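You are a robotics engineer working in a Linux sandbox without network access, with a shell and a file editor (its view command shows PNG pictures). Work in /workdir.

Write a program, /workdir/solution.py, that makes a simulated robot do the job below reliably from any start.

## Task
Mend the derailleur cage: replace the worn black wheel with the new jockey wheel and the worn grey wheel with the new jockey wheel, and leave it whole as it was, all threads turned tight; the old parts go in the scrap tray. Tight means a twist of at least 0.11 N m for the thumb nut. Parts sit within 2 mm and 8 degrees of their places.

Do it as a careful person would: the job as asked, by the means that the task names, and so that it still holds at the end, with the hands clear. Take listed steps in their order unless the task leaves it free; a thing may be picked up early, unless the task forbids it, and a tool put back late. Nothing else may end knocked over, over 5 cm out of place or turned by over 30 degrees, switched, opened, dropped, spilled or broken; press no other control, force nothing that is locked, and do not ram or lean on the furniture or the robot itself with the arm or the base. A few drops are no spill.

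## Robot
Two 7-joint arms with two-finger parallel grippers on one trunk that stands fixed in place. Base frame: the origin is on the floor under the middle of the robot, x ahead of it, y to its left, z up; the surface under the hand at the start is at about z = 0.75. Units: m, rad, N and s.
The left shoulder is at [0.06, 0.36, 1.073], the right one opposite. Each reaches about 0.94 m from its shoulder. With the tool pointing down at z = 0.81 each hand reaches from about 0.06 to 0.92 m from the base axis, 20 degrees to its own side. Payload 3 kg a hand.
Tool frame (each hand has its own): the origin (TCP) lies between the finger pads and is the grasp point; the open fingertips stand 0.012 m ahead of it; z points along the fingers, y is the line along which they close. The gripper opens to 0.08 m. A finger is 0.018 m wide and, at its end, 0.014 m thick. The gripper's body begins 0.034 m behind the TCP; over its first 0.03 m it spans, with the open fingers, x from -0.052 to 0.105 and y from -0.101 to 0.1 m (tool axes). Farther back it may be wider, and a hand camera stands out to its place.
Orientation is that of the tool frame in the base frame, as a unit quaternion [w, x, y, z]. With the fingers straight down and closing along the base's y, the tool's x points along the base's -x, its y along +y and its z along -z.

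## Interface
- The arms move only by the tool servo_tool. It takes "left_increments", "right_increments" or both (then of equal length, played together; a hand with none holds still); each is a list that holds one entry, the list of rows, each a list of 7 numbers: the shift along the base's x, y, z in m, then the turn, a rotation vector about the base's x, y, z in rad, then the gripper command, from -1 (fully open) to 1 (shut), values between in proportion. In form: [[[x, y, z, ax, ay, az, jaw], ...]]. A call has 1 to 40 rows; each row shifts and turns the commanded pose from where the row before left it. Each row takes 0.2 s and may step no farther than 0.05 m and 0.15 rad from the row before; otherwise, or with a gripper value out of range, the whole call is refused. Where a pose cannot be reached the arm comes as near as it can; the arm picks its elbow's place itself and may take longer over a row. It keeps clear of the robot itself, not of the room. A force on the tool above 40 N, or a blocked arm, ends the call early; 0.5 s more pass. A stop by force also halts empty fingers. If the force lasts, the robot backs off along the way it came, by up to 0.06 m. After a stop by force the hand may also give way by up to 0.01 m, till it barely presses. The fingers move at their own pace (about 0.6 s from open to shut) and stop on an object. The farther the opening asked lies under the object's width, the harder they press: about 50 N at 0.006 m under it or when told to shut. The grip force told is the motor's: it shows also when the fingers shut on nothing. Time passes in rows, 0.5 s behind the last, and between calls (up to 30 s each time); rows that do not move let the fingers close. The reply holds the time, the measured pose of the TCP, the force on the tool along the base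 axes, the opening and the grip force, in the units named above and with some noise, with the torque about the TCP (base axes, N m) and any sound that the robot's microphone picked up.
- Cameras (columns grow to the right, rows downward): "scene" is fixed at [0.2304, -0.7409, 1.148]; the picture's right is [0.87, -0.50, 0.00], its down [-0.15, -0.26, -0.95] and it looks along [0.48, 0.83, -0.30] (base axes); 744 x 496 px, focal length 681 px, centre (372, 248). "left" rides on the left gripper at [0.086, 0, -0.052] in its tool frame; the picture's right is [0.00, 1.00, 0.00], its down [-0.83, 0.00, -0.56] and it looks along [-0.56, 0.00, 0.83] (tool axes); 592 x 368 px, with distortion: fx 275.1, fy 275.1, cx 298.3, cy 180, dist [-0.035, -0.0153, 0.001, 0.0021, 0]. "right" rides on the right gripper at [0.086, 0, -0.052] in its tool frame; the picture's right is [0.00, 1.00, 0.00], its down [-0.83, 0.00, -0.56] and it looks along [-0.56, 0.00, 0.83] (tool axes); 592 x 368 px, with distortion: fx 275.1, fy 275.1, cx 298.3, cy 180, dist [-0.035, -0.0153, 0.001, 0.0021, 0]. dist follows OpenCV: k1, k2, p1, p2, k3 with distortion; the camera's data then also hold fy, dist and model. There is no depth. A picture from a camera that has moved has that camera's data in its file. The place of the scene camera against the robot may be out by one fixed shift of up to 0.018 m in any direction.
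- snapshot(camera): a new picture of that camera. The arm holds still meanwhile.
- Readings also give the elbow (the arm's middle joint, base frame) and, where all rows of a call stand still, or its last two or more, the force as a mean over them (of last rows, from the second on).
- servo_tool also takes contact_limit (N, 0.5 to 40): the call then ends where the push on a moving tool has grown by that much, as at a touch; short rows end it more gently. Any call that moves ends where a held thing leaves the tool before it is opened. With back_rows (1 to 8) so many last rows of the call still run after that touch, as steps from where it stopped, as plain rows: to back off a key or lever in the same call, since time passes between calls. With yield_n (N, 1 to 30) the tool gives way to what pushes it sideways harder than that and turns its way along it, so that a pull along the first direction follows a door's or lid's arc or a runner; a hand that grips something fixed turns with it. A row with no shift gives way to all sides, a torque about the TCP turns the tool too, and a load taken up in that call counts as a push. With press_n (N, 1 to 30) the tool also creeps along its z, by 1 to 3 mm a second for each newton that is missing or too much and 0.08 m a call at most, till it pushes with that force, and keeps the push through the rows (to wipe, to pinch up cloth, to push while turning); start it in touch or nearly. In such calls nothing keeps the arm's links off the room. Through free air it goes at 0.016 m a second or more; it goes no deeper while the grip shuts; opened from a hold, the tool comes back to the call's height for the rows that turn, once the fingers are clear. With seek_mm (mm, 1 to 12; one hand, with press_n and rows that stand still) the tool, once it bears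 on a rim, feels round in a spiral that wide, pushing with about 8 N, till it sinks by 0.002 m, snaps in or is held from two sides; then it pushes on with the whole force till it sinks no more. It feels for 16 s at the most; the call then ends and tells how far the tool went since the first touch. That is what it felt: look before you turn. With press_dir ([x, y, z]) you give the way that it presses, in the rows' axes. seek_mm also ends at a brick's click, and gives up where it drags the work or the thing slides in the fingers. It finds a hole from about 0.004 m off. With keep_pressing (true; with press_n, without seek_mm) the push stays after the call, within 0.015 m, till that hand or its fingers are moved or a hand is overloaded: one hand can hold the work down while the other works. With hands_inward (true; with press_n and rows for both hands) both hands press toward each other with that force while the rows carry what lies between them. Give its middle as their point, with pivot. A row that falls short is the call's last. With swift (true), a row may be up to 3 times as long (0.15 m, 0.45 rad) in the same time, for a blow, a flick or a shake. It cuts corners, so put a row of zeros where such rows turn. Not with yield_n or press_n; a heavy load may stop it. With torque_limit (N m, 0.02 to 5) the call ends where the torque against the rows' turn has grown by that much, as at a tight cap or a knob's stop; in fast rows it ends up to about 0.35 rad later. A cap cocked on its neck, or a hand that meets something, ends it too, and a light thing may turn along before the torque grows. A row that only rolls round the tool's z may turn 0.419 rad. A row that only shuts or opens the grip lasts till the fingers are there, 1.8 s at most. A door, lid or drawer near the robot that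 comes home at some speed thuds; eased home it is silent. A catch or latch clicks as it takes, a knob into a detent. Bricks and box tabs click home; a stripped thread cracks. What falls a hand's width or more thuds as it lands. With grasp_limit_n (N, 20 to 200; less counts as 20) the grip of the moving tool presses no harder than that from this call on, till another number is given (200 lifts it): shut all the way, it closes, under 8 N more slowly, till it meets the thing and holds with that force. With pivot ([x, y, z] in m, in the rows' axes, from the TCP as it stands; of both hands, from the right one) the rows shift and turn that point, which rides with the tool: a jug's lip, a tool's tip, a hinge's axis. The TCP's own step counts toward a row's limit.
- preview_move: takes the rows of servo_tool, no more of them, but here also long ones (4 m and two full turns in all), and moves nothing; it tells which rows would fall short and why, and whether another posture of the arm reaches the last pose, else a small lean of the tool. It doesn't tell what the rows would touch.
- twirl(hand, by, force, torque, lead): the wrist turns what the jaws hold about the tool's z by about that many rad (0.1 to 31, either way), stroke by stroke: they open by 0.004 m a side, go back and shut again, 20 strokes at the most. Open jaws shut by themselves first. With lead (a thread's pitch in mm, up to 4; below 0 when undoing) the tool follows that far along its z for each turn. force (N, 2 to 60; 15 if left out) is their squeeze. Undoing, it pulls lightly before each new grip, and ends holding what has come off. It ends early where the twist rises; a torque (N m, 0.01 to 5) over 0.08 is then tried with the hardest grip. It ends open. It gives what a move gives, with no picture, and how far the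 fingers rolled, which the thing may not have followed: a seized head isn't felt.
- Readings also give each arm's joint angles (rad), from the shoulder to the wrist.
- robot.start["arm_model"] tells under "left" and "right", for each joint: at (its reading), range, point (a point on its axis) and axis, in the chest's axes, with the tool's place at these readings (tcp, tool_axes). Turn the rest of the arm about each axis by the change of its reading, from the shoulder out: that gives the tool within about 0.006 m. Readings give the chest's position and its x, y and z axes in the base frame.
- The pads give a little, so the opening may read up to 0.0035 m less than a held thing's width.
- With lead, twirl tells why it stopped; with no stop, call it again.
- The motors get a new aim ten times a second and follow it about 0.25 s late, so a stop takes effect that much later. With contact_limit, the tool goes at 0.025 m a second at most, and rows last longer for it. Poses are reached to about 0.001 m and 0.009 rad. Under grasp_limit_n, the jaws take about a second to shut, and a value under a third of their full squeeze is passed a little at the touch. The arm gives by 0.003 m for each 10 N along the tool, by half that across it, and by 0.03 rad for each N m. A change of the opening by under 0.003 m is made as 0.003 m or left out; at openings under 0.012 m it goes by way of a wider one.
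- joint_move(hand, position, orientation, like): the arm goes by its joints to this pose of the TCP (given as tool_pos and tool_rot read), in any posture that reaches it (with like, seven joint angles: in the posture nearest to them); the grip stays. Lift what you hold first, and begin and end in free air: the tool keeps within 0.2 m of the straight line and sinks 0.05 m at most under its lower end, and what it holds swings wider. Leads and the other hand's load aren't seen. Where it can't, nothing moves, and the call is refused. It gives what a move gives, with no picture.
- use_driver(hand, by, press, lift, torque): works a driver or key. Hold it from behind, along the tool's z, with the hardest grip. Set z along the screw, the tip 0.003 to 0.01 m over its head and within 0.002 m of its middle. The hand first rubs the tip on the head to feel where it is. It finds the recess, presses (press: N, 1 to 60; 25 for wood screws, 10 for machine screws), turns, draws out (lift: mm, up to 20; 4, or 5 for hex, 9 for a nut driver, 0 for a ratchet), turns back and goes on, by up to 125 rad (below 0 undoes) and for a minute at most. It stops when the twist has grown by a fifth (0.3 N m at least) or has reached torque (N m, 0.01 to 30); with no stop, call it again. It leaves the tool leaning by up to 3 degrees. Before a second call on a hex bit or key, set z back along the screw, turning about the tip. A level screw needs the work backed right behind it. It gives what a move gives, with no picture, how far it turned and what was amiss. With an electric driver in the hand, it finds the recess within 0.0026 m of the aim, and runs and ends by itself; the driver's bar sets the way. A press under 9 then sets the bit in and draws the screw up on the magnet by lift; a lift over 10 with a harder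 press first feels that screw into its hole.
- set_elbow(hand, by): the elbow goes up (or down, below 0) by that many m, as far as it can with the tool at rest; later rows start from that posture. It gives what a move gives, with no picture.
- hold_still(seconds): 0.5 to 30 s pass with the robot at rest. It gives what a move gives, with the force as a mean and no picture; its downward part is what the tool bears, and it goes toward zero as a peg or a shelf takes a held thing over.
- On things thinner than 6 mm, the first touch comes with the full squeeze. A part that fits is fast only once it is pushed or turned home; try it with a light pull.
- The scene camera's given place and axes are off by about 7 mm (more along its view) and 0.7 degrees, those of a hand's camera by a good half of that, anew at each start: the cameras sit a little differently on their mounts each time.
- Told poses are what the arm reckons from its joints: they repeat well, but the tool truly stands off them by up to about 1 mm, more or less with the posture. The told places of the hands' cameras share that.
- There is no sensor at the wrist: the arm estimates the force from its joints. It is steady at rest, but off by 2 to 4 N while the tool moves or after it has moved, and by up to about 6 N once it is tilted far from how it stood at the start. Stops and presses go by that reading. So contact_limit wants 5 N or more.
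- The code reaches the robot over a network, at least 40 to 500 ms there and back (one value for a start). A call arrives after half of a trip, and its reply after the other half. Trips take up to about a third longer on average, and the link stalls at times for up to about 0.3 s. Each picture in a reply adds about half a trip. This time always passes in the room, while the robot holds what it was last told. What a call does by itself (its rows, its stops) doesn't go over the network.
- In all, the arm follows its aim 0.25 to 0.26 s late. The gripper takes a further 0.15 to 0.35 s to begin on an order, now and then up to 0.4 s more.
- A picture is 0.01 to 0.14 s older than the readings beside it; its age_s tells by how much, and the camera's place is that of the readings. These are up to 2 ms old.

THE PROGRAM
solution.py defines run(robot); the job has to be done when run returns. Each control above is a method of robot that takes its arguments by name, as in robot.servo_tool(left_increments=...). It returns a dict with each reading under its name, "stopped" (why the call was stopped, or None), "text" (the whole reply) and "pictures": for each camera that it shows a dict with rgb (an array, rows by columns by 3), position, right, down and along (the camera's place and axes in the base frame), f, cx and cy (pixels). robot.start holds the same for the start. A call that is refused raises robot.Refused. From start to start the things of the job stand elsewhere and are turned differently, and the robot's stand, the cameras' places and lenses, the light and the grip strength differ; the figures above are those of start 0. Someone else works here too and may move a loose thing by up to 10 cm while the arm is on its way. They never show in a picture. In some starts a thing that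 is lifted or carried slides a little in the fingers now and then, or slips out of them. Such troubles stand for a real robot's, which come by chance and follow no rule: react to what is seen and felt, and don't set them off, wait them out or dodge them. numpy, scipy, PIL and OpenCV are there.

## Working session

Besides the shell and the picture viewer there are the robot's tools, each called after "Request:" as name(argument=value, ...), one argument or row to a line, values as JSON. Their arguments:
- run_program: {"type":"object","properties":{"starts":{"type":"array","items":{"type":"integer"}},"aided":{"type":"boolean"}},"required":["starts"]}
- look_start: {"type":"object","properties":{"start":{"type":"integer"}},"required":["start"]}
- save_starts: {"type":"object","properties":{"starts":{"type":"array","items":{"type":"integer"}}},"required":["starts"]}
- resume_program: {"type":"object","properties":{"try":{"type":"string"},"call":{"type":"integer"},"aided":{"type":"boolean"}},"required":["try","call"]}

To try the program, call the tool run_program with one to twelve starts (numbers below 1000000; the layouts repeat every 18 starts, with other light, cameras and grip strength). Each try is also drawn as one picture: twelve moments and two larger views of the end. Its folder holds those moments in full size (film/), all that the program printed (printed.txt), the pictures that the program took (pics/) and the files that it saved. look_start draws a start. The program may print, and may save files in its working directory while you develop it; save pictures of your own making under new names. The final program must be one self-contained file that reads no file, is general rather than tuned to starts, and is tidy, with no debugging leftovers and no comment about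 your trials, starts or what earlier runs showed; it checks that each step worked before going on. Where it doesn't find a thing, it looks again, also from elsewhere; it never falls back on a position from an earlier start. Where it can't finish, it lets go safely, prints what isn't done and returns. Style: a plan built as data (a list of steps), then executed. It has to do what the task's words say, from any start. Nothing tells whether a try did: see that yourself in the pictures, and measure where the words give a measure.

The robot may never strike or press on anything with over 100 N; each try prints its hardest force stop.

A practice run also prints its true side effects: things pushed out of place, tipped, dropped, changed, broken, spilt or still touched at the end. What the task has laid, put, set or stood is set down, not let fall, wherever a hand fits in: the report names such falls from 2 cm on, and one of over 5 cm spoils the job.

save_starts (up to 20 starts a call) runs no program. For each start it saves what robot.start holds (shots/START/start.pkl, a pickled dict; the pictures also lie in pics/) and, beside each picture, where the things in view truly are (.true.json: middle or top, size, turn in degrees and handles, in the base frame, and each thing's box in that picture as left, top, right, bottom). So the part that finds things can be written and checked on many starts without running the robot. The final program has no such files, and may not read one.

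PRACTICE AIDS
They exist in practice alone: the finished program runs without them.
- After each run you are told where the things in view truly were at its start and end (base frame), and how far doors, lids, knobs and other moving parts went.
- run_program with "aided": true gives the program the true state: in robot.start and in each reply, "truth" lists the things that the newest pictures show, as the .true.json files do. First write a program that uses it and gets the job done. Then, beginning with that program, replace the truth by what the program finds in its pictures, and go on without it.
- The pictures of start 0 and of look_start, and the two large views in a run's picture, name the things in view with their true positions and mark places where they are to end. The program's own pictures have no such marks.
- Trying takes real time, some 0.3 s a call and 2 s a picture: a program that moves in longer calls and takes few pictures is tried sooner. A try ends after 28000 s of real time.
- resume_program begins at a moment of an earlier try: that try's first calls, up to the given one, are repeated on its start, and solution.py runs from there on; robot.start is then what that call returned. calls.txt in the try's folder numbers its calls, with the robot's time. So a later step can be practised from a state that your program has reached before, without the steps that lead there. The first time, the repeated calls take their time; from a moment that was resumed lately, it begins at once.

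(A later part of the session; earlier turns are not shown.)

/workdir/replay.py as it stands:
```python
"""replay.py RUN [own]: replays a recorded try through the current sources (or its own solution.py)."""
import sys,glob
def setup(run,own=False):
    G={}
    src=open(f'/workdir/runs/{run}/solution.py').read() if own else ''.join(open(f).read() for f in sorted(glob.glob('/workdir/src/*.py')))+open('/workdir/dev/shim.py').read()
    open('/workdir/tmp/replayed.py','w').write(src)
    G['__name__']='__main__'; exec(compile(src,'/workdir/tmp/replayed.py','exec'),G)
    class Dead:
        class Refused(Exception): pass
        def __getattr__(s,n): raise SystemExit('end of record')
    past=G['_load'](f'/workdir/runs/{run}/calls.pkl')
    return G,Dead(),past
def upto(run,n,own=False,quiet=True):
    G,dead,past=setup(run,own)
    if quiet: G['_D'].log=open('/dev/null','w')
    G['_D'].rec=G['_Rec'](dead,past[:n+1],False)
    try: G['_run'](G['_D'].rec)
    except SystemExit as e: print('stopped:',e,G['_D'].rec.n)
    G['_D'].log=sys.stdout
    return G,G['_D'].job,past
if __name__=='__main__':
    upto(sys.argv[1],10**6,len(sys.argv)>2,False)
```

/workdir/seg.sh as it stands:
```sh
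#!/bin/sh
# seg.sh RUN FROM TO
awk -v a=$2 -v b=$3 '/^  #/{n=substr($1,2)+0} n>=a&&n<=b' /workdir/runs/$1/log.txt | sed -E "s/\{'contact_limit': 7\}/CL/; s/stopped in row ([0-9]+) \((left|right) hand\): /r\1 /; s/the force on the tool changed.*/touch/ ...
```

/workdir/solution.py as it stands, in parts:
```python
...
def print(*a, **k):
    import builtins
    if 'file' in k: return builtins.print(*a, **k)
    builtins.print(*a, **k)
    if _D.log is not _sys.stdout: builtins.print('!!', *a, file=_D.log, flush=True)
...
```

```bash
cd /workdir && sh seg.sh 009_start16 160 262 170
```

```text
 #160 t341 r 3r d[ 0.4 0.2 48.5] -> [ 0.6568 -0.2402 0.8447] yaw0.00 tilt0.00 w0.0586 F[-0.6 0.8 1. ] j7 0.23
 #161 snap right
 #162 t342 r 5r d[ 1. -44.5 30.3] -> [ 0.6581 -0.2849 0.8752] yaw0.00 tilt0.00 w0.0586 F[ 0.4 -1. 0.9] j7 0.145
 #163 snap right
 find tray: OK [ 0.6376 -0.2232 0.75 ] yaw90.1 tilt0.0 ERR[-0.4 0.8] dyaw0.1 (-90.0 tilt0) [*0.98/105 *0.98/105 0.25/23 *0.98/105] 0.2s
 find worn black wheel: OK [ 0.6566 -0.2412 0.754 ] yaw155.8 tilt0.0 ERR[-0.4 -0.2 0.7] dyaw-0.2 (156.0 tilt0) [*0.93/186 *0.93/186 *0.94/190 *0.94/190] 0.2s
== fit a new wheel in its place (t342)
 grip first new wheel: cost 2.3 left twist0.01 lean0.00 stretch0.664 at[0.793 0.2226 0.7755] 0.2s
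 #164 t348 r 20r d[-308.1 -165.1 224.8] a-0.30 -> [ 0.3503 -0.4497 1.0992] yaw-0.30 tilt0.00 w0.0586 F[ 0.2 -0.1 0.8] j7 0.08
 #165 t353 l 23r d[ 451. -183.3 -225. ] a-0.48 -> [0.8009 0.2672 0.8754] yaw-0.18 tilt0.00 w0.0601 F[ 1.6 -0.6 -0.4] j7 0.061
 #166 snap left
 #167 t355 l 5r d[ -7.9 -44.6 -30.4] -> [0.793 0.2225 0.8445] yaw-0.18 tilt0.00 w0.0601 F[ 1.5 0.9 -0.7] j7 0.124
 #168 snap left
 find board: OK [0.7042 0.2609 0.75 ] yaw-83.9 tilt0.0 ERR[-0.8 1.9] dyaw-0.9 (-83.0 tilt0) [*1.00/100 *1.00/100 *0.99/95 *1.00/100] 0.2s
 find first new wheel: OK [0.7939 0.2236 0.7665] yaw-84.0 tilt0.0 ERR[-0.1 0.6 0.2] dyaw-1.0 (-83.0 tilt0) [*0.84/170 *0.83/168 *0.83/167 *0.83/169] 0.2s
 grip first new wheel: cost 0.3 left twist0.00 lean0.00 stretch0.665 at[0.7939 0.2236 0.7755] 0.2s
 #169 t357 l 2r d[0.9 1.1 0.5] -> [0.7936 0.2231 0.8453] yaw-0.18 tilt0.00 w0.0601 F[1.4 1. 0.2] j7 0.122
 #170 t360 l 14r d[ 0. 0. -69.8] CL -> [0.7935 0.2236 0.7753] yaw-0.18 tilt0.00 w0.0601 F[1.5 0.6 0.4] j7 0.124
 #171 t362 l 1r d[0. 0. 0.] G200 -> [0.794 0.2231 0.7752] yaw-0.18 tilt0.00 w0.0477 F[ 1.3 -0.8 0.3] j7 0.129
 #172 t364 l 7r d[ 0. 0. 25.] CL -> [0.7943 0.2229 0.8006] yaw-0.18 tilt0.00 w0.0477 F[0.4 0.4 0.1] j7 0.127
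 #173 t367 l 14r d[-172.1 -211.2 101.8] a-1.09 -> [0.6219 0.0116 0.9023] yaw-1.26 tilt0.00 w0.0462 F[-0.1 -0.7 0.4] j7 -0.471
 #174 snap left
 #175 t369 l 5r d[ 43.2 13.7 -29.8] -> [0.6651 0.0248 0.8725] yaw-1.26 tilt0.01 w0.0462 F[ 0.2 -1.5 -1.1] j7 -0.513
 #176 snap left
 hold first new wheel: off[0.2501 0.4288 8.7006] [0.6655 0.0252 0.8638] yaw-146.2 tilt0.3 ERR[ 4.5 -9.8 0.5] dyaw-8.2 (-138.0 tilt0) 0.5s
 find cage: OK [ 0.6505 -0.0081 0.75 ] yaw-114.2 tilt0.0 ERR[-0.5 0.9] dyaw-1.2 (-113.0 tilt0) [*0.78/202 *0.78/202 *0.78/202 *0.78/202] 0.2s
 #177 t370 l 2r d[0.2 0.5 0. ] a-0.01 -> [0.6655 0.0259 0.8724] yaw-1.28 tilt0.00 w0.0462 F[ 0.4 -2.1 -0.3] j7 -0.536
 #178 t372 l 7r d[ 0. 0. -33.7] CL -> [0.6653 0.0257 0.8386] yaw-1.28 tilt0.00 w0.0462 F[ 0.3 -1.7 -0.3] j7 -0.524
 #179 t373 l 2r d[-0. -0.4 0.1] -> [0.6654 0.0259 0.8388] yaw-1.28 tilt0.00 w0.0462 F[ 0.3 -1.8 -0.4] j7 -0.524
 #180 t374 l 2r d[-0.1 -0.6 -0.1] -> [0.6648 0.0252 0.8388] yaw-1.28 tilt0.01 w0.0462 F[ 0.8 -0.7 -1.2] j7 -0.515
 #181 t375 l 2r d[ 0.5 0.1 -0.1] -> [0.6655 0.0242 0.8388] yaw-1.28 tilt0.01 w0.0462 F[-0.2 -0.6 -1. ] j7 -0.515
 #182 t377 l 16r d[ 0. 0. -31.3] CL -> [0.6664 0.0249 0.8357] yaw-1.28 tilt0.01 w0.0462 F[-0.6 -0.3 -1.5] j7 -0.517 STOP r5 touch
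 #183 t378 l 15r d[ 0. 0. -28.2] CL -> [0.6661 0.0252 0.8353] yaw-1.28 tilt0.01 w0.0462 F[ 0.1 0.3 -1.4] j7 -0.517 STOP r4 touch
 #184 t385 l 3r d[0. 0. 0.] SEEK -> [0.6666 0.0285 0.8225] yaw-1.28 tilt0.00 w0.0454 F[0.5 0.7 0.6] j7 -0.52 STOP r3 it sank and bears again, or is held from two sides; t
 #185 t387 l 8r d[ 0. 0. -15.] CL -> [0.667 0.0295 0.8156] yaw-1.28 tilt0.01 w0.0449 F[ 0.6 1.2 -0.6] j7 -0.52 STOP r7 touch
 #186 t388 l 5r d[ 0. 0. -8.1] CL -> [0.6669 0.0293 0.8156] yaw-1.28 tilt0.00 w0.0449 F[ 0.2 1.2 -0.9] j7 -0.52 STOP r3 touch
 #187 t389 l 1r d[0. 0. 0.] -> [0.667 0.028 0.8153] yaw-1.28 tilt0.00 w0.0569 F[ 0.6 0.7 -1.4] j7 -0.518
 #188 t390 l 2r d[ 0. 0. 30.] -> [0.6671 0.0287 0.8461] yaw-1.28 tilt0.01 w0.0569 F[ 0.1 -0.6 0.5] j7 -0.532
 #189 t392 l 2r d[-1.5 -3.1 26.7] -> [0.6654 0.0253 0.8719] yaw-1.28 tilt0.00 w0.0569 F[-0.1 -1.1 -0.1] j7 -0.538
 #190 snap left
 #191 t394 l 5r d[-42.8 -12.7 30.8] -> [0.6226 0.0121 0.9033] yaw-1.28 tilt0.00 w0.0569 F[ 0.7 -0.8 -0.5] j7 -0.496
 #192 snap left
 find cage: OK [ 0.6505 -0.0082 0.75 ] yaw-114.1 tilt0.0 ERR[-0.5 0.8] dyaw-1.1 (-113.0 tilt0) [*0.52/222 *0.52/222 *0.52/222 *0.52/222] 0.3s
 find first new wheel: OK [0.6614 0.0811 0.7577] yaw-144.3 tilt23.7 ERR[ 1.1 -0.1 1. ] dyaw1.2 (149.0 tilt155) [0.31/55 0.29/51 0.50/89 *0.89/180 0.22/30 0.30/47 0.25/41 
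!! Trying to fit a new wheel in its place: the first new wheel is not at its place.
 #193 t402 l 1r d[0. 0. 0.] -> [0.6227 0.0122 0.9033] yaw-1.28 tilt0.00 w0.0569 F[ 0.8 -0.9 -0.4] j7 -0.496
 #194 t404 l 2r d[ 0. 0. 30.] -> [0.6226 0.0121 0.9335] yaw-1.28 tilt0.01 w0.0569 F[ 0.9 -1.5 0.1] j7 -0.513
 grip first new wheel: cost 7.4 left twist-1.66 lean0.15 stretch0.586 at[0.6629 0.0843 0.7722] 0.4s
 #195 t407 l 12r d[ 1.3 94.5 -58.5] a-0.81 -> [0.624 0.1069 0.8747] yaw-2.09 tilt0.15 w0.0601 F[1. 1.5 0.1] j7 -1.491
 #196 snap left
 #197 t408 l 5r d[ 38.9 -22.6 -29.7] -> [0.6633 0.0842 0.8454] yaw-2.09 tilt0.15 w0.0601 F[-0.3 1. 0.3] j7 -1.466
 #198 snap left
 find cage: OK [ 0.6504 -0.0078 0.75 ] yaw-114.2 tilt0.0 ERR[-0.6 1.2] dyaw-1.2 (-113.0 tilt0) [*0.86/311 *0.86/311 0.43/106 *0.85/309] 0.3s
 find first new wheel: OK [0.6612 0.0807 0.7569] yaw-144.1 tilt25.8 ERR[ 1. -0.4 0.1] dyaw1.4 (149.0 tilt155) [*0.86/176 *0.86/175 *0.86/175 *0.87/177] 0.2s
 grip first new wheel: cost 10.2 left twist-1.66 lean0.15 stretch0.586 at[0.6628 0.084 0.7713] 0.3s
 #199 t410 l 2r d[-0.5 -0.2 -0.4] -> [0.6633 0.084 0.8449] yaw-2.09 tilt0.15 w0.0601 F[-0.2 0.5 0.2] j7 -1.466
 #200 t414 l 15r d[ 0. 0. -73.6] CL -> [0.6631 0.0833 0.7757] yaw-2.09 tilt0.15 w0.0601 F[-0.1 0.2 1. ] j7 -1.457 STOP r15 touch
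 #201 t415 l 1r d[ 0. 0. -4.4] CL -> [0.6632 0.0835 0.7757] yaw-2.09 tilt0.15 w0.0601 F[0.3 0.6 1.5] j7 -1.457 STOP r1 touch
!! Trying to fit a new wheel in its place: the fingers do not get down to the first new wheel.
 #202 t416 l 1r d[0. 0. 0.] -> [0.6632 0.0835 0.7757] yaw-2.09 tilt0.15 w0.0601 F[0.5 0.6 1.6] j7 -1.457
 #203 t417 l 2r d[ 0. 0. 30.] -> [0.6632 0.0839 0.8053] yaw-2.09 tilt0.15 w0.0601 F[ 0.7 1.1 -0.7] j7 -1.464
 grip first new wheel: cost 10.8 left twist1.48 lean0.15 stretch0.586 at[0.6628 0.084 0.7713] 0.3s
 #204 t424 l 30r d[-0.4 0.1 39.7] a3.14 -> [0.663 0.0839 0.8447] yaw1.06 tilt0.15 w0.0601 F[ 0.9 0.8 -0.4] j7 1.344
 #205 snap left
 #206 t425 l 5r d[-39.3 22.3 30.3] -> [0.6227 0.1063 0.8754] yaw1.06 tilt0.15 w0.0601 F[-0.4 0.9 -0.1] j7 1.323
 #207 snap left
 find cage: OK [ 0.6502 -0.0082 0.75 ] yaw-114.3 tilt0.0 ERR[-0.8 0.8] dyaw-1.3 (-113.0 tilt0) [*0.88/235 *0.88/236 0.26/63 0.26/50] 0.2s
 find first new wheel: OK [0.6608 0.0803 0.7578] yaw-144.3 tilt25.6 ERR[ 0.6 -0.9 1.1] dyaw1.3 (149.0 tilt155) [*0.85/166 *0.86/167 *0.86/167 *0.85/165] 0.2s
 grip first new wheel: cost 7.6 left twist1.48 lean0.45 stretch0.599 at[0.6638 0.086 0.7713] 0.3s
 #208 t428 l 6r d[ 41.1 -20.3 -30.4] -> [0.6642 0.0863 0.845 ] yaw1.05 tilt0.45 w0.0601 F[ 0.7 0.4 -1.1] j7 1.115
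 #209 t432 l 15r d[ 0. 0. -73.7] CL -> [0.6645 0.0858 0.7726] yaw1.05 tilt0.45 w0.0598 F[-0.7 1.2 2.6] j7 1.07
!! Trying to fit a new wheel in its place: the fingers do not get down to the first new wheel.
 #210 t432 l 1r d[0. 0. 0.] -> [0.6645 0.0858 0.7725] yaw1.05 tilt0.45 w0.0601 F[-0.9 0.8 3. ] j7 1.068
 #211 t433 l 2r d[ 0. 0. 30.] -> [0.6642 0.0861 0.8014] yaw1.05 tilt0.44 w0.0601 F[ 0.8 1. -0.4] j7 1.087
 grip first new wheel: cost 9.3 left twist1.48 lean0.15 stretch0.586 at[0.6624 0.0835 0.7722] 0.3s
 #212 t435 l 4r d[-1.8 -2.6 43.6] a0.01 -> [0.6625 0.0829 0.8454] yaw1.05 tilt0.16 w0.0601 F[ 0.9 -0.2 -1.3] j7 1.33
 #213 snap left
 #214 t437 l 5r d[-39.2 23. 29.6] -> [0.6233 0.1062 0.8742] yaw1.05 tilt0.14 w0.0601 F[0.6 1.2 0.2] j7 1.319
 #215 snap left
 find cage: OK [ 0.6498 -0.0084 0.75 ] yaw-114.3 tilt0.0 ERR[-1.2 0.6] dyaw-1.3 (-113.0 tilt0) [*0.84/212 *0.85/215 0.26/65 0.26/56] 0.3s
 find first new wheel: OK [0.6603 0.08 0.7583] yaw-144.2 tilt25.9 ERR[ 0.1 -1.1 1.6] dyaw1.3 (149.0 tilt155) [*0.80/158 *0.79/156 *0.81/159 *0.80/157] 0.2s
 grip first new wheel: cost 8.6 left twist-1.37 lean0.30 stretch0.574 at[0.6619 0.0848 0.7724] 0.4s
 #216 t444 l 28r d[ 38.6 -21.4 -29.2] a-2.86 -> [0.6604 0.0834 0.8455] yaw-1.81 tilt0.30 w0.0601 F[ 0.3 -0.2 -0.5] j7 -1.354
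 #217 t445 l 2r d[ 1.5 1.4 -0.5] a0.01 -> [0.6625 0.0852 0.8445] yaw-1.80 tilt0.30 w0.0601 F[ 0.6 0.1 -0.6] j7 -1.353
 #218 t448 l 15r d[ 0. 0. -72.1] CL -> [0.6629 0.0853 0.7747] yaw-1.80 tilt0.30 w0.0601 F[-0.6 0.8 0.2] j7 -1.356 STOP r15 touch
 #219 t449 l 1r d[ 0. 0. -2.3] CL -> [0.663 0.0853 0.7746] yaw-1.80 tilt0.30 w0.0601 F[-1.6 1. 4.3] j7 -1.356
!! Trying to fit a new wheel in its place: the fingers do not get down to the first new wheel.
 #220 t450 l 1r d[0. 0. 0.] -> [0.663 0.0853 0.7746] yaw-1.80 tilt0.30 w0.0601 F[-1.5 1.2 4.2] j7 -1.356
 #221 t451 l 2r d[ 0. 0. 30.] -> [0.6624 0.0852 0.8022] yaw-1.80 tilt0.30 w0.0601 F[-0.5 0.7 -0.1] j7 -1.353
 grip first new wheel: cost 9.7 left twist1.48 lean0.15 stretch0.585 at[0.6619 0.0833 0.7727] 0.4s
 #222 t458 l 29r d[-0.5 -1.9 42.8] a2.85 -> [0.6625 0.0823 0.8449] yaw1.06 tilt0.15 w0.0601 F[ 0.3 -0.1 0.8] j7 1.318
 #223 snap left
 #224 t459 l 5r d[-39.7 23.3 30.1] -> [0.6227 0.1059 0.8754] yaw1.06 tilt0.15 w0.0601 F[-0.1 -0.4 -0.2] j7 1.29
 #225 snap left
 find cage: OK [ 0.6501 -0.0085 0.75 ] yaw-114.3 tilt0.0 ERR[-0.9 0.5] dyaw-1.3 (-113.0 tilt0) [*0.86/229 *0.85/227 0.25/63 0.27/52] 0.3s
 find first new wheel: OK [0.6607 0.08 0.758 ] yaw-144.2 tilt25.6 ERR[ 0.5 -1.1 1.2] dyaw1.3 (149.0 tilt155) [*0.85/168 *0.85/168 *0.85/168 *0.86/169] 0.2s
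 grip first new wheel: cost 8.9 left twist1.48 lean0.15 stretch0.586 at[0.6623 0.0833 0.7724] 0.4s
 #226 t462 l 5r d[ 39.6 -22.6 -30.4] -> [0.6621 0.0829 0.845 ] yaw1.05 tilt0.15 w0.0601 F[ 0.4 0. -0.1] j7 1.3
 #227 t466 l 15r d[ 0. 0. -72.6] CL -> [0.6625 0.0829 0.7761] yaw1.05 tilt0.15 w0.0601 F[ 0.8 0.5 -0.2] j7 1.276 STOP r15 touch
 #228 t467 l 1r d[ 0. 0. -3.7] CL -> [0.6628 0.0828 0.776 ] yaw1.05 tilt0.15 w0.0601 F[ 0.9 0. -0.3] j7 1.274 STOP r1 touch
!! Trying to fit a new wheel in its place: the fingers do not get down to the first new wheel.
 #229 t468 l 1r d[0. 0. 0.] -> [0.6623 0.0834 0.7762] yaw1.05 tilt0.15 w0.0601 F[ 1.1 -0.1 0.4] j7 1.278
 #230 t468 l 2r d[ 0. 0. 30.] -> [0.6622 0.0835 0.8054] yaw1.05 tilt0.15 w0.0601 F[ 0.5 0.7 -0.5] j7 1.288
 grip first new wheel: cost 11.2 left twist1.48 lean0.45 stretch0.599 at[0.6637 0.0858 0.7715] 0.4s
 #231 t470 l 4r d[ 1.5 2.3 39.6] a0.01 -> [0.6642 0.0852 0.846 ] yaw1.05 tilt0.45 w0.0601 F[ 0.1 2.4 -0.1] j7 1.089
 #232 snap left
 #233 t472 l 5r d[-39.6 22.9 29. ] -> [0.624 0.1085 0.8749] yaw1.06 tilt0.45 w0.0601 F[-0.2 -0.5 -0.1] j7 1.052
 #234 snap left
 find cage: OK [ 0.6505 -0.0082 0.75 ] yaw-114.2 tilt0.0 ERR[-0.5 0.8] dyaw-1.2 (-113.0 tilt0) [*0.83/311 *0.83/310 0.28/96 0.29/78] 0.3s
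 find first new wheel: OK [0.661 0.0803 0.7587] yaw-144.1 tilt25.7 ERR[ 0.8 -0.8 2. ] dyaw1.4 (149.0 tilt155) [*0.88/179 *0.87/178 *0.88/180 *0.88/180] 0.1s
 grip first new wheel: cost 9.4 left twist1.48 lean0.45 stretch0.599 at[0.664 0.0861 0.7722] 0.4s
 #235 t474 l 5r d[ 40. -22.4 -29.9] -> [0.6648 0.0858 0.8447] yaw1.05 tilt0.45 w0.0601 F[-0.1 -0.1 -1.4] j7 1.094
 #236 t478 l 15r d[ 0. 0. -72.5] CL -> [0.6645 0.0861 0.773 ] yaw1.05 tilt0.45 w0.0601 F[-0.2 0.1 0.1] j7 1.047
 #237 t479 l 1r d[0. 0. 0.] G200 -> [0.6653 0.0871 0.7735] yaw1.06 tilt0.44 w0.0185 F[-0.2 3.1 3.3] j7 1.047 STOP r1 the force on the tool passed its limit at 40 N (the r
!! Trying to fit a new wheel in its place: the fingers did not close on the first new wheel.
 #238 t480 l 1r d[0. 0. 0.] -> [0.6645 0.0863 0.7738] yaw1.06 tilt0.44 w0.0304 F[0.1 1.7 1.8] j7 1.047
 #239 t481 l 2r d[ 0. 0. 30.] -> [0.6642 0.0869 0.8034] yaw1.06 tilt0.44 w0.0304 F[ 0.2 0.2 -0.6] j7 1.065
 grip first new wheel: cost 10.8 left twist-1.09 lean0.15 stretch0.569 at[0.6618 0.0838 0.7731] 0.4s
 #240 t488 l 28r d[-2.4 -3.1 41.6] a-2.57 -> [0.6626 0.0841 0.8451] yaw-1.52 tilt0.15 w0.0605 F[ 0.4 -0.2 0.2] j7 -0.986
 #241 snap left
 #242 t489 l 5r d[-45.7 -2.8 29.9] -> [0.6167 0.0815 0.8749] yaw-1.52 tilt0.15 w0.0605 F[ 0.9 0.5 -0.6] j7 -0.969
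 #243 snap left
 find cage: OK [ 0.65 -0.0083 0.75 ] yaw-114.2 tilt0.0 ERR[-1. 0.7] dyaw-1.2 (-113.0 tilt0) [*0.68/322 *0.68/324 0.41/171 *0.68/326] 0.3s
 find first new wheel: OK [0.6613 0.0791 0.7577] yaw-149.2 tilt25.8 ERR[ 1.1 1. -0.1] dyaw4.1 (174.0 tilt154) [*0.87/179 *0.86/178 *0.86/179 *0.86/178] 0.2s
 grip first new wheel: cost 13.0 left twist1.68 lean0.15 stretch0.581 at[0.6626 0.0826 0.7721] 0.4s
 #244 t496 l 26r d[ 45.9 1.1 -29.9] a2.77 -> [0.6622 0.0812 0.845 ] yaw1.26 tilt0.15 w0.0605 F[-0.2 0.4 -0.1] j7 1.497
 #245 t497 l 2r d[0.4 1.4 0. ] -> [0.6631 0.0822 0.845 ] yaw1.26 tilt0.15 w0.0605 F[0.2 0.4 0.5] j7 1.496
 #246 t501 l 15r d[ 0. 0. -72.9] CL -> [0.6634 0.0828 0.7759] yaw1.25 tilt0.15 w0.0605 F[-0.1 0.8 1.1] j7 1.47 STOP r15 touch
 #247 t502 l 1r d[ 0. 0. -3.8] CL -> [0.6634 0.0825 0.7759] yaw1.25 tilt0.15 w0.0605 F[-0.9 0.2 0.8] j7 1.47 STOP r1 touch
!! Trying to fit a new wheel in its place: the fingers do not get down to the first new wheel.
 #248 t503 l 1r d[0. 0. 0.] -> [0.6635 0.0826 0.776 ] yaw1.25 tilt0.15 w0.0605 F[-1. -0.1 0.6] j7 1.47
 #249 t504 l 2r d[ 0. 0. 30.] -> [0.6629 0.0828 0.8054] yaw1.26 tilt0.15 w0.0605 F[ 0.4 -0.3 0.4] j7 1.478
 grip first new wheel: cost 14.7 left twist-1.17 lean0.30 stretch0.565 at[0.6622 0.0841 0.7717] 0.4s
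 #250 t510 l 29r d[-0.7 1.3 39.6] a-2.86 -> [0.6629 0.0853 0.8455] yaw-1.61 tilt0.30 w0.0605 F[-0.6 0. 1. ] j7 -1.182
 #251 snap left
 #252 t512 l 5r d[-45.7 0.3 29.5] a0.01 -> [0.6174 0.0856 0.8749] yaw-1.60 tilt0.30 w0.0605 F[ 0. -0.1 -0.5] j7 -1.168
 #253 snap left
 find cage: OK [ 0.6502 -0.008 0.75 ] yaw-114.2 tilt0.0 ERR[-0.8 1. ] dyaw-1.2 (-113.0 tilt0) [*0.82/420 *0.82/420 0.45/183 *0.82/420] 0.3s
 find first new wheel: OK [0.6616 0.0788 0.757 ] yaw-149.0 tilt26.5 ERR[ 1.3 -0.2 -0.8] dyaw4.3 (174.0 tilt154) [*0.82/170 *0.81/168 *0.81/169 *0.82/170] 0.2s
 grip first new wheel: cost 13.2 left twist-1.17 lean0.30 stretch0.565 at[0.6624 0.0839 0.7711] 0.4s
 #254 t515 l 5r d[ 45. -1.7 -29.9] -> [0.6626 0.0837 0.8445] yaw-1.60 tilt0.30 w0.0605 F[-0.3 -1.6 0. ] j7 -1.171
 #255 t518 l 15r d[ 0. 0. -73.4] CL -> [0.6627 0.0843 0.7772] yaw-1.61 tilt0.30 w0.0605 F[0.3 0.4 1.4] j7 -1.173 STOP r15 touch
 #256 t519 l 2r d[ 0. 0. -6.1] CL -> [0.6626 0.0841 0.7772] yaw-1.61 tilt0.30 w0.0605 F[ 0.3 -1. 1. ] j7 -1.173 STOP r2 touch
!! Trying to fit a new wheel in its place: the fingers do not get down to the first new wheel.
 #257 t520 l 1r d[0. 0. 0.] -> [0.6627 0.0842 0.7773] yaw-1.60 tilt0.30 w0.0605 F[-0.1 -0.9 1.3] j7 -1.171
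 #258 t521 l 2r d[ 0. 0. 30.] -> [0.6628 0.0841 0.8068] yaw-1.60 tilt0.30 w0.0605 F[-1. 1.2 -0.8] j7 -1.169
 #259 t522 l 1r d[0. 0. 0.] -> [0.6628 0.0839 0.807 ] yaw-1.61 tilt0.30 w0.0605 F[-1.1 1.2 -0.7] j7 -1.171
 #260 t523 l 2r d[ 0. 0. 30.] -> [0.6625 0.0839 0.8367] yaw-1.61 tilt0.30 w0.0605 F[0.2 0.2 0.7] j7 -1.171
 #261 t529 l 27r d[-312.5 366.1 263.3] a1.91 -> [0.3489 0.4493 1.1001] yaw0.31 tilt0.01 w0.0605 F[-0.8 -0.5 0.2] j7 -0.316
!! Not done: fit a new wheel in its place; scrap the worn grey wheel; fit a new wheel in its place; put the plate back; set the first nut on its stud; tighten the first n
== end (t529)
```

```bash
cd /workdir && sh seg.sh 009_start13 120 165 170
```

```text
 #120 t278 l 1r d[0. 0. 0.] -> [0.5153 0.2902 0.7771] yaw-1.81 tilt0.00 w0.0289 F[ 0.6 1.5 -0.1] j7 -0.826
 #121 t279 l 2r d[ 0. 0. 30.] -> [0.5153 0.2897 0.8068] yaw-1.81 tilt0.00 w0.0289 F[ 1. 1.7 -0.1] j7 -0.871
 #122 t280 l 3r d[-0.1 -0.9 38.2] -> [0.5149 0.2893 0.8453] yaw-1.81 tilt0.00 w0.0289 F[0.2 1.4 0.7] j7 -0.932
 #123 snap left
 #124 t282 l 5r d[-43.4 10.2 29.8] -> [0.4719 0.2989 0.8746] yaw-1.81 tilt0.00 w0.0289 F[0.8 0.2 0.1] j7 -0.967
 #125 snap left
 find board: OK [0.5655 0.2758 0.75 ] yaw-104.1 tilt0.0 ERR[-0.5 -1.2] dyaw-1.1 (-103.0 tilt0) [*1.00/102 *1.00/102 0.29/32 *0.95/101] 0.1s
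 find plate: OK [0.5152 0.2894 0.771 ] yaw-104.6 tilt0.0 ERR[ 0.2 -0.6 0.2] dyaw-0.6 (-104.0 tilt0) [*0.96/93 *0.96/93 *0.96/94 *0.96/94] 0.2s
== scrap the worn black wheel (t282)
 grip worn black wheel: cost 3.9 left twist-1.03 lean0.00 stretch0.503 at[0.5621 0.0533 0.8148] 0.2s
 #126 t286 l 11r d[ 45.2 -245.2 28.2] a0.23 -> [0.5172 0.0541 0.9031] yaw-1.58 tilt0.00 w0.0597 F[ 0.5 1.2 -0.4] j7 -0.452
 #127 snap left
 #128 t288 l 5r d[ 44.9 -0.8 -30.3] -> [0.5621 0.0535 0.8731] yaw-1.58 tilt0.00 w0.0597 F[ 0.1 0.5 -1.2] j7 -0.476
 #129 snap left
 find cage: OK [0.5462 0.02 0.75 ] yaw-115.1 tilt0.0 ERR[-0.8 -0. ] dyaw-1.1 (-114.0 tilt0) [*0.74/361 *0.74/362 *0.73/361 *0.74/362] 0.3s
 find worn black wheel: OK [0.5618 0.0535 0.8058] yaw-115.0 tilt0.0 ERR[-0.2 0.5 0.5] dyaw-1.0 (-114.0 tilt0) [*0.72/139 *0.72/139 *0.72/140 *0.72/140] 0.2s
 grip worn black wheel: cost 3.6 left twist-1.03 lean0.00 stretch0.503 at[0.5618 0.0535 0.8148] 0.2s
 #130 t289 l 2r d[-0.3 0. -0.3] -> [0.562 0.0536 0.8732] yaw-1.58 tilt0.00 w0.0597 F[ 0.2 0.4 -1.2] j7 -0.476
 #131 t292 l 12r d[ 0. 0. -58.4] CL -> [0.5622 0.0539 0.8138] yaw-1.58 tilt0.00 w0.0597 F[1.7 1.2 1. ] j7 -0.391
 #132 t294 l 1r d[0. 0. 0.] G200 -> [0.5617 0.0538 0.8139] yaw-1.58 tilt0.00 w0.0464 F[1.5 0.7 2.2] j7 -0.391
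 #133 t296 l 7r d[ 0. 0. 25.] CL -> [0.5617 0.0538 0.8208] yaw-1.58 tilt0.00 w0.0464 F[0.5 0.7 1.8] j7 -0.396 STOP r4 touch
 #134 t297 l 5r d[ 0. 0. 18.1] CL -> [0.5617 0.0538 0.8388] yaw-1.58 tilt0.00 w0.0464 F[ 0.5 1.4 -0.4] j7 -0.408
 #135 t302 l 21r d[ -16.5 -168.1 36.2] a1.62 -> [ 0.5494 -0.0814 0.8758] yaw0.04 tilt0.01 w0.0464 F[-0.8 0.5 -1.1] j7 1.431
!! Trying to scrap the worn black wheel: the left hand did not arrive: it fell short.
 #136 t303 l 2r d[ 0. 0. 30.] -> [ 0.549 -0.0813 0.9047] yaw0.03 tilt0.01 w0.0464 F[-0.9 0.5 -0.7] j7 1.424
 #137 t304 l 4r d[ -3.8 -33. -29.7] -> [ 0.5491 -0.0813 0.9052] yaw0.03 tilt0.01 w0.0464 F[ 0. 1.2 -0.8] j7 1.424
!! Trying to scrap the worn black wheel: the left hand did not arrive: it fell short.
 #138 t305 l 2r d[ 0. 0. 30.] -> [ 0.5489 -0.0809 0.9355] yaw0.04 tilt0.00 w0.0464 F[0.2 0.5 0.2] j7 1.422
 #139 t308 l 16r d[ 9.8 388.9 -60.5] a0.57 -> [0.559 0.308 0.8743] yaw0.61 tilt0.00 w0.0456 F[-1.5 1.2 0.4] j7 1.559
 #140 snap left
 #141 t310 l 5r d[ 25.5 -36.9 -29.3] -> [0.585 0.2708 0.8454] yaw0.61 tilt0.00 w0.0456 F[ 0.2 0.5 -0.4] j7 1.597
 #142 snap left
 hold worn black wheel: off[-0.2282 -0.4412 8.1007] [0.5855 0.2706 0.8373] yaw10.4 tilt0.1 ERR[-7.5 -5.4 1. ] dyaw-5.6 (16.0 tilt2) 0.5s
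 find board: OK [0.5648 0.2765 0.75 ] yaw-104.2 tilt0.0 ERR[-1.2 -0.5] dyaw-1.2 (-103.0 tilt0) [*1.00/82 *1.00/81 *0.99/81 *1.00/81] 0.2s
 #143 t312 l 2r d[-1.2 1. -0.4] -> [0.5834 0.2723 0.8452] yaw0.61 tilt0.00 w0.0456 F[0.8 1.1 0.5] j7 1.597
 #144 t316 l 15r d[ 0. 0. -70.1] CL -> [0.5834 0.2712 0.775 ] yaw0.61 tilt0.00 w0.0456 F[ 2.1 1.8 -0.4] j7 1.611
 #145 t317 l 8r d[ 0. 0. -14.9] CL -> [0.5834 0.2711 0.7711] yaw0.61 tilt0.00 w0.0456 F[1. 0.7 2.8] j7 1.613 STOP r4 touch
 #146 t318 l 6r d[ 0. 0. -11.] CL -> [0.5835 0.2716 0.7711] yaw0.61 tilt0.00 w0.0456 F[0.9 0.5 1.5] j7 1.611 STOP r3 touch
 #147 t319 l 1r d[0. 0. 0.] -> [0.5835 0.2716 0.7711] yaw0.61 tilt0.00 w0.0573 F[1.2 0.3 1.1] j7 1.611
 #148 t320 l 2r d[ 0. 0. 30.] -> [0.5832 0.2719 0.8011] yaw0.61 tilt0.00 w0.0573 F[ 0.8 2. -0.9] j7 1.606
 grip worn black wheel: cost 3.2 left twist0.78 lean0.00 stretch0.454 at[0.5842 0.2716 0.7715] 0.2s
 #149 t322 l 3r d[ 1. -0.3 43.9] -> [0.5839 0.2716 0.8445] yaw0.61 tilt0.01 w0.0605 F[ 0.6 2.3 -1.2] j7 1.595
 #150 snap left
 #151 t324 l 5r d[-25.5 36.9 30.5] -> [0.5585 0.3089 0.8748] yaw0.61 tilt0.00 w0.0605 F[ 2.1 1.4 -0.4] j7 1.557
 #152 snap left
 find board: OK [0.5647 0.2766 0.75 ] yaw-104.3 tilt0.0 ERR[-1.3 -0.4] dyaw-1.3 (-103.0 tilt0) [*1.00/102 *1.00/103 *0.99/100 *1.00/103] 0.2s
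 find worn black wheel: OK [0.59 0.2759 0.759 ] yaw15.6 tilt0.0 ERR[-2. -1.1 0.7] dyaw-0.4 (16.0 tilt0) [0.29/48 0.29/48 *0.82/166 *0.82/166] 0.2s
 grip worn black wheel: cost 3.3 left twist0.86 lean0.00 stretch0.459 at[0.59 0.2759 0.7715] 0.2s
 #153 t326 l 5r d[ 31.5 -33. -29.8] a0.09 -> [0.5898 0.2751 0.8453] yaw0.70 tilt0.00 w0.0605 F[0.7 1.6 1.4] j7 1.674
 #154 t330 l 15r d[ 0. 0. -73.8] CL -> [0.5906 0.2755 0.7714] yaw0.70 tilt0.00 w0.0605 F[-0.2 1.3 0.8] j7 1.686
 #155 t331 l 1r d[0. 0. 0.] G200 -> [0.5907 0.2755 0.7716] yaw0.70 tilt0.00 w0.0464 F[-0.1 1.3 0.7] j7 1.686
 #156 t333 l 7r d[ 0. 0. 25.] CL -> [0.5901 0.2755 0.7974] yaw0.70 tilt0.00 w0.0464 F[-0.7 0.1 -1.7] j7 1.682
 #157 t337 l 17r d[ -44.3 -389.8 77.6] a-0.66 -> [ 0.5502 -0.082 0.8754] yaw0.04 tilt0.00 w0.0464 F[-0.3 0.8 0.7] j7 1.436
!! Trying to scrap the worn black wheel: the left hand did not arrive: it fell short.
 #158 t338 l 2r d[ 0. 0. 30.] -> [ 0.5506 -0.0811 0.9044] yaw0.04 tilt0.00 w0.0464 F[ 0.7 -0.2 -0.9] j7 1.429
 #159 t339 l 4r d[ -4.8 -33.2 -29.4] -> [ 0.5502 -0.0814 0.9045] yaw0.04 tilt0.00 w0.0464 F[1. 0.4 0.1] j7 1.429
!! Trying to scrap the worn black wheel: the left hand did not arrive: it fell short.
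 #160 t340 l 2r d[ 0. 0. 30.] -> [ 0.5499 -0.0813 0.9347] yaw0.04 tilt0.00 w0.0464 F[ 0.6 1.6 -0.8] j7 1.424
 #161 t344 l 16r d[ 8.5 390.4 -59.7] a0.57 -> [0.5581 0.3088 0.8754] yaw0.60 tilt0.00 w0.0464 F[ 0. 2.1 -0.1] j7 1.555
 #162 snap left
 #163 t345 l 5r d[ 26. -36.7 -30.4] -> [0.5845 0.2719 0.8449] yaw0.60 tilt0.00 w0.0464 F[ 0.2 -0.7 -0.3] j7 1.593
 #164 snap left
 hold worn black wheel: off[ 0.2768 -0.4383 12.599 ] [0.5846 0.2714 0.8323] yaw10.2 tilt0.1 ERR[-1.4 -1.6 0. ] dyaw-0.8 (11.0 tilt0) 0.5s
 find board: OK [0.5648 0.2769 0.75 ] yaw-104.2 tilt0.0 ERR[-1.2 -0.1] dyaw-1.2 (-103.0 tilt0) [*1.00/81 *1.00/80 *0.94/87 *1.00/81] 0.2s
 #165 t347 l 2r d[-0.3 0.6 0.1] -> [0.5846 0.273 0.8448] yaw0.61 tilt0.00 w0.0464 F[ 0.5 0.5 -0.8] j7 1.6
```

```bash
cd /workdir && python - <<'E'
import replay,numpy as np
np.set_printoptions(precision=3,suppress=True,linewidth=200)
G,dead,past=replay.setup('009_start13',True)
am=past[0][2]['arm_model']
for s in am:
    print(s, {k:(np.array(v).round(3).tolist() if k in('at','range') else None) for k,v in am[s].items()})
for n in (128,135,136,137,157,179):
    r=past[n][2]; print(n,r['left_tool_pos'],r['left_joint angles'],r['left_elbow'])
print(past[135][2]['text'])
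print(past[137][2]['text'])
E
cat lay.py | head -40; grep -n "preview" -r runs/*/solution.py | head
```

```text
left {'at': [0.118, 0.067, 0.048, 1.942, -0.003, 1.133, 0.169], 'range': [[-2.862, 2.862], [-1.728, 1.728], [-2.862, 2.862], [0.105, 3.037], [-2.862, 2.862], [-0.576, 3.124], [-3.648, 2.077]], 'point': None, 'axis': None, 'slides': None, 'tcp': None, 'tool_axes': None}
right {'at': [0.252, -0.19, 0.119, 2.465, 0.029, 0.866, 0.35], 'range': [[-2.862, 2.862], [-1.728, 1.728], [-2.862, 2.862], [0.105, 3.037], [-2.862, 2.862], [-0.576, 3.124], [-3.648, 2.077]], 'point': None, 'axis': None, 'slides': None, 'tcp': None, 'tool_axes': None}
128 [0.5621, 0.0535, 0.8731] [2.686, -0.768, -2.07, 2.019, -0.88, 0.911, -0.476] [0.314, 0.4039, 1.273]
135 [0.5494, -0.0814, 0.8758] [2.859, -1.534, -1.578, 1.677, -1.531, 1.562, 1.431] [0.3861, 0.3688, 1.0841]
136 [0.549, -0.0813, 0.9047] [2.861, -1.461, -1.571, 1.672, -1.457, 1.562, 1.424] [0.385, 0.368, 1.1079]
137 [0.5491, -0.0813, 0.9052] [2.861, -1.461, -1.571, 1.672, -1.456, 1.562, 1.424] [0.385, 0.368, 1.1079]
157 [0.5502, -0.082, 0.8754] [2.859, -1.566, -1.557, 1.677, -1.564, 1.581, 1.436] [0.386, 0.369, 1.0759]
179 [0.5488, -0.0804, 0.8759] [2.855, -1.489, -1.611, 1.686, -1.496, 1.52, 1.433] [0.3861, 0.37, 1.0948]
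time_s: 301.6
left_tool_pos: [0.5494, -0.0814, 0.8758]
left_tool_rot: [-0.003, -0.018, 1.0, 0.0]
left_force: [-0.8, 0.5, -1.1]
left_wrist_torque: [-0.15, -0.03, -0.07]
left_gripper_width: 0.0464
left_finger_force: 43.4
left_joint angles: [2.859, -1.534, -1.578, 1.677, -1.531, 1.562, 1.431]
left_elbow: [0.3861, 0.3688, 1.0841]
left hand out of reach, approached as far as the arm can: row 18 (row 18: joint 1 at its end (1 is at the shoulder); short by 0.004 m and 0.0 rad)
right_tool_pos: [0.3504, -0.4499, 1.1001]
right_tool_rot: [0.0, 0.149, 0.989, -0.001]
right_force: [-1.9, 0.7, 0.7]
right_wrist_torque: [-0.04, -0.26, -0.06]
right_gripper_width: 0.08
right_finger_force: 0.1
right_joint angles: [-0.07, -0.834, -0.194, 2.705, -0.152, 1.264, 0.143]
right_elbow: [-0.12, -0.363, 1.345]
left joints allow a turn about the tool's z of: [5.061, -0.524]
chest position: [-0.0001, -0.0001, 1.0732]
chest axes: [[1.0, 0.0001, 0.0001], [-0.0001, 1.0, 0.0], [-0.0001, 0.0, 1.0]]
time_s: 303.6
left_tool_pos: [0.5491, -0.0813, 0.9052]
left_tool_rot: [-0.003, -0.017, 1.0, 0.001]
left_force: [0.0, 1.2, -0.8]
left_wrist_torque: [-0.31, 0.1, -0.24]
left_gripper_width: 0.0464
left_finger_force: 42.7
left_joint angles: [2.861, -1.461, -1.571, 1.672, -1.456, 1.562, 1.424]
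left_elbow: [0.385, 0.368, 1.1079]
left hand out of reach, approached as far as the arm can: row 2 (row 2: joint 1 at its end (1 is at the shoulder); short by 0.033 m and 0.017 rad)
right_tool_pos: [0.3504, -0.4501, 1.1001]
right_tool_rot: [0.0, 0.149, 0.989, -0.001]
right_force: [-1.7, 1.4, 0.3]
right_wrist_torque: [0.02, -0.23, -0.06]
right_gripper_width: 0.08
right_finger_force: 0.1
right_joint angles: [-0.072, -0.834, -0.194, 2.705, -0.152, 1.265, 0.143]
right_elbow: [-0.1208, -0.3631, 1.3449]
left joints allow a turn about the tool's z of: [5.061, -0.524]
chest position: [0.0, -0.0001, 1.0732]
chest axes: [[1.0, 0.0, 0.0], [0.0, 1.0, 0.0], [0.0, 0.0, 1.0]]
import json,glob,numpy as np
def truth(s):
    T={}
    for c in('scene','left','right'):
        for t in json.load(open(f'/workdir/shots/{s}/pics/000_{c}.true.json'))['things']:
            if 'centre' in t and not any(np.allclose(t['centre'],o['centre']) for o in T.get(t['name'],[])): T.setdefault(t['name'],[]).append(t)
    return T
if __name__=='__main__':
    import pickle
    for s in range(18):
        T=truth(s); st=pickle.load(open(f'shots/{s}/start.pkl','rb'))
        def f(n,i=0):
            if n not in T or len(T[n])<=i: return '   -   '
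            t=T[n][i]; c=np.array(t['centre'][:2]); return f"({c[0]:.2f},{c[1]:+.2f},{t['yaw']:4.0f}) L{np.linalg.norm(c-(.06,.36)):.2f} R{np.linalg.norm(c-(.06,-.36)):.2f}"
        print(s,'cage',f('rear derailleur'),'| board',f('jockey wheel board'),'| tray',f('scrap tray'),'| leaf',f('derailleur leaflet')[:18],'| L',np.round(st['left_tool_pos'],2),'R',np.round(st['right_tool_pos'],2))
    print(st['arm_model']['left']); print(st.keys())
runs/002_start0/solution.py:45:    r=robot.preview_move(left_increments=[[[0.4,0,0,0,0,0,-1]]]); print(r)
```

```bash
cd /workdir && python - <<'E'
import replay,numpy as np,glob,os
np.set_printoptions(precision=2,suppress=True,linewidth=200)
G,_,_=replay.setup('009_start13',True)
for d in sorted(glob.glob('runs/009*'))+sorted(glob.glob('runs/008*')):
    past=G['_load'](d+'/calls.pkl')
    for side in('left','right'):
        Q=np.array([r[side+'_joint angles'] for n,k,r in past if not isinstance(r,str) and side+'_joint angles' in r])
        print(d[5:],side,'min',Q.min(0),'max',Q.max(0))
past=G['_load']('runs/009_start13/calls.pkl')
last=None
for i,(n,k,r) in enumerate(past[:136]):
    if 'left_joint angles' in r:
        q=np.array(r['left_joint angles'])
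        if last is None or np.abs(q-last)[:3].max()>.2: print(i,np.array(r['left_tool_pos']),q,np.array(r['left_elbow'])); last=q
E
```

```text
009_start1 left min [-0.384 -0.822 -0.267  1.096 -0.829  0.339 -2.934] max [0.688 1.117 0.888 2.707 0.209 1.257 1.759]
009_start1 right min [-0.061 -0.843 -0.211  2.098 -0.164  0.953  0.152] max [ 0.281  0.091  0.082  2.709 -0.009  1.264  0.368]
009_start11 left min [-0.422 -0.878 -0.377  1.236 -0.901  0.339 -2.904] max [0.909 1.044 1.037 2.7   0.297 1.3   1.785]
009_start11 right min [-0.141 -0.829 -0.155  1.508 -0.56   0.342 -2.779] max [0.607 0.88  0.761 2.707 0.026 1.265 1.676]
009_start13 left min [-0.442 -1.566 -2.126  1.665 -1.702  0.168 -3.143] max [2.861 0.71  0.993 2.8   0.972 1.819 1.831]
009_start13 right min [-0.072 -0.838 -0.195  2.464 -0.154  0.866  0.143] max [ 0.253 -0.19   0.119  2.707  0.03   1.267  0.349]
009_start15 left min [-0.572 -0.972 -1.913  1.564 -0.728  0.173 -3.199] max [1.976 0.949 0.913 2.852 1.056 1.372 1.766]
009_start15 right min [ 0.009 -0.859 -0.271  2.131 -0.211  0.953  0.197] max [ 0.391  0.059  0.089  2.709 -0.005  1.278  0.482]
009_start16 left min [-0.796 -0.906 -0.229  1.25  -0.859  0.41  -2.829] max [0.689 1.037 0.946 2.712 0.466 1.312 1.766]
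009_start16 right min [-0.175 -0.829 -0.141  1.459 -0.55   0.504 -2.786] max [0.574 0.883 0.752 2.712 0.028 1.258 1.682]
009_start2 left min [-0.213 -0.834 -0.258  0.904 -0.813  0.375 -2.82 ] max [0.693 1.358 0.915 2.714 0.223 1.381 1.754]
009_start2 right min [-0.068 -0.843 -0.206  2.166 -0.161  0.888  0.145] max [ 0.267  0.089  0.08   2.71  -0.009  1.265  0.353]
009_start5 left min [-0.599 -0.815 -0.183  1.031 -0.916  0.356 -2.878] max [0.586 1.152 1.011 2.707 0.187 1.253 1.794]
009_start5 right min [-0.03  -0.846 -0.243  1.836 -0.188  1.058  0.169] max [ 0.326  0.251  0.059  2.707 -0.017  1.272  0.393]
009_start7 left min [-0.492 -0.831 -0.244  1.443 -0.906  0.367 -2.861] max [0.937 0.953 1.021 2.714 0.223 1.258 1.984]
009_start7 right min [-0.154 -0.913 -0.45   1.592 -0.358  0.456 -2.978] max [0.595 0.855 0.574 2.709 0.257 1.325 1.728]
008_start0 left min [-0.611 -1.492 -2.512  1.665 -1.653  0.175 -3.122] max [2.861 0.845 0.901 2.815 0.862 1.686 2.08 ]
008_start0 right min [-0.07  -0.838 -0.208  1.714 -0.159  1.127  0.143] max [ 0.288  0.302  0.086  2.707 -0.03   1.264  0.382]
008_start2 left min [-2.117 -1.457 -0.197  1.576 -0.288  1.127 -1.454] max [0.454 0.344 1.799 2.709 1.325 1.888 1.143]
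008_start2 right min [-0.061 -0.843 -0.208  2.166 -0.162  0.888  0.147] max [ 0.267  0.089  0.08   2.71  -0.009  1.269  0.353]
008_start7 left min [-2.131 -1.456 -0.192  1.578 -0.288  1.131 -1.482] max [0.454 0.34  1.808 2.712 1.367 1.925 1.141]
008_start7 right min [-0.154 -0.831 -0.131  2.379 -0.099  1.087  0.089] max [ 0.082 -0.325  0.079  2.71   0.028  1.26   0.143]
008_start9 left min [ 0.14  -1.011 -0.606  1.133 -0.515  0.545 -2.899] max [0.993 1.07  0.531 2.702 0.213 1.41  1.604]
008_start9 right min [-0.698 -0.846 -0.096  0.969 -0.941  0.23  -2.859] max [0.394 1.246 1.063 2.786 0.237 1.269 1.747]
0 [0.6261 0.2657 1.0878] [ 0.117  0.066  0.049  1.943 -0.003  1.133  0.169] [0.162 0.344 1.383]
2 [0.4195 0.3502 1.0994] [ 0.058 -0.613 -0.028  2.581 -0.016  1.173  0.044] [-0.054   0.369   1.3791]
4 [0.4202 0.0993 1.1002] [ 0.243 -0.356  0.351  2.347  0.133  1.133  0.518] [0.0169 0.341  1.3959]
6 [ 0.4203 -0.1501  1.1006] [ 0.428  0.253  0.588  1.71  -0.148  1.223  1.044] [0.174  0.258  1.3619]
8 [0.5545 0.0212 0.9495] [ 0.175  0.325  0.447  2.005 -0.182  0.852  0.12 ] [0.2219 0.2949 1.3489]
10 [0.5487 0.0173 0.8904] [ 0.421  0.396  0.195  2.04  -0.117  0.719  1.784] [0.233 0.265 1.333]
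14 [0.5495 0.0183 0.8891] [ 0.148  0.438  0.476  2.032 -0.295  0.74  -0.021] [0.2529 0.293  1.3283]
18 [0.5497 0.0178 0.8899] [-0.127  0.536  0.773  2.014 -0.52   0.799 -1.794] [0.2779 0.3298 1.315 ]
20 [0.5498 0.0182 0.9305] [-0.312  0.552  0.993  1.998 -0.581  0.909 -2.724] [0.275  0.3571 1.3191]
48 [0.5616 0.0536 0.8368] [ 0.609  0.473 -0.059  2.079  0.042  0.59   1.669] [0.241 0.24  1.317]
50 [0.4386 0.3252 0.8745] [ 0.321 -0.087 -0.241  2.791 -0.052  0.435  1.033] [0.1161 0.362  1.3952]
55 [0.4715 0.2987 0.7798] [ 0.297  0.314 -0.11   2.642  0.18   0.185  0.911] [0.2301 0.317  1.3481]
60 [0.4711 0.2993 0.8448] [ 0.361  0.096 -0.204  2.679  0.052  0.365  1.004] [0.169  0.3359 1.38  ]
64 [0.5559 0.0218 0.9203] [ 0.532  0.344  0.07   2.018 -0.04   0.784 -3.143] [0.216  0.2618 1.3429]
87 [ 0.5314 -0.0135  0.8375] [ 1.454  0.71  -0.813  1.984  0.744  0.768  1.229] [0.1479 0.12   1.2761]
89 [0.5501 0.2983 0.8747] [ 1.229  0.393 -1.059  2.391  0.593  0.637  0.607] [0.1811 0.235  1.3492]
94 [0.4888 0.3583 0.7818] [ 0.874  0.468 -0.705  2.534  0.925  0.377  0.234] [0.2279 0.242  1.3269]
99 [0.4886 0.3574 0.846 ] [ 1.171  0.279 -1.066  2.609  0.583  0.457  0.485] [0.1752 0.2729 1.3662]
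101 [0.4523 0.387  0.8747] [ 1.805  0.19  -1.792  2.737  0.421  0.478  0.529] [0.128  0.3001 1.387 ]
103 [0.5059 0.0392 0.9093] [ 2.648 -0.555 -1.997  2.178 -0.695  0.845 -0.915] [0.268 0.386 1.323]
105 [0.5457 0.0198 0.8798] [ 2.752 -0.766 -2.063  2.    -0.866  0.93  -0.853] [0.317  0.3861 1.2731]
111 [0.4702 0.2999 0.8751] [ 1.656 -0.646 -1.637  2.602 -1.016  0.784 -0.969] [0.159  0.5471 1.3221]
113 [0.514  0.2889 0.8445] [ 1.941 -0.695 -1.887  2.447 -1.061  0.771 -0.942] [0.214  0.5389 1.2992]
117 [0.5151 0.2902 0.7849] [ 2.1   -0.791 -2.098  2.395 -1.23   0.709 -0.838] [0.2498 0.5431 1.266 ]
122 [0.5149 0.2893 0.8453] [ 1.936 -0.707 -1.88   2.443 -1.068  0.784 -0.932] [0.213 0.542 1.297]
124 [0.4719 0.2989 0.8746] [ 1.67  -0.644 -1.648  2.594 -1.005  0.787 -0.967] [0.1609 0.5448 1.3221]
126 [0.5172 0.0541 0.9031] [ 2.574 -0.648 -1.944  2.164 -0.806  0.888 -0.452] [0.2818 0.41   1.307 ]
131 [0.5622 0.0539 0.8138] [ 2.719 -0.918 -2.126  1.99  -1.052  0.888 -0.391] [0.342  0.4099 1.23  ]
135 [ 0.5494 -0.0814  0.8758] [ 2.859 -1.534 -1.578  1.677 -1.531  1.562  1.431] [0.3861 0.3688 1.0841]
```

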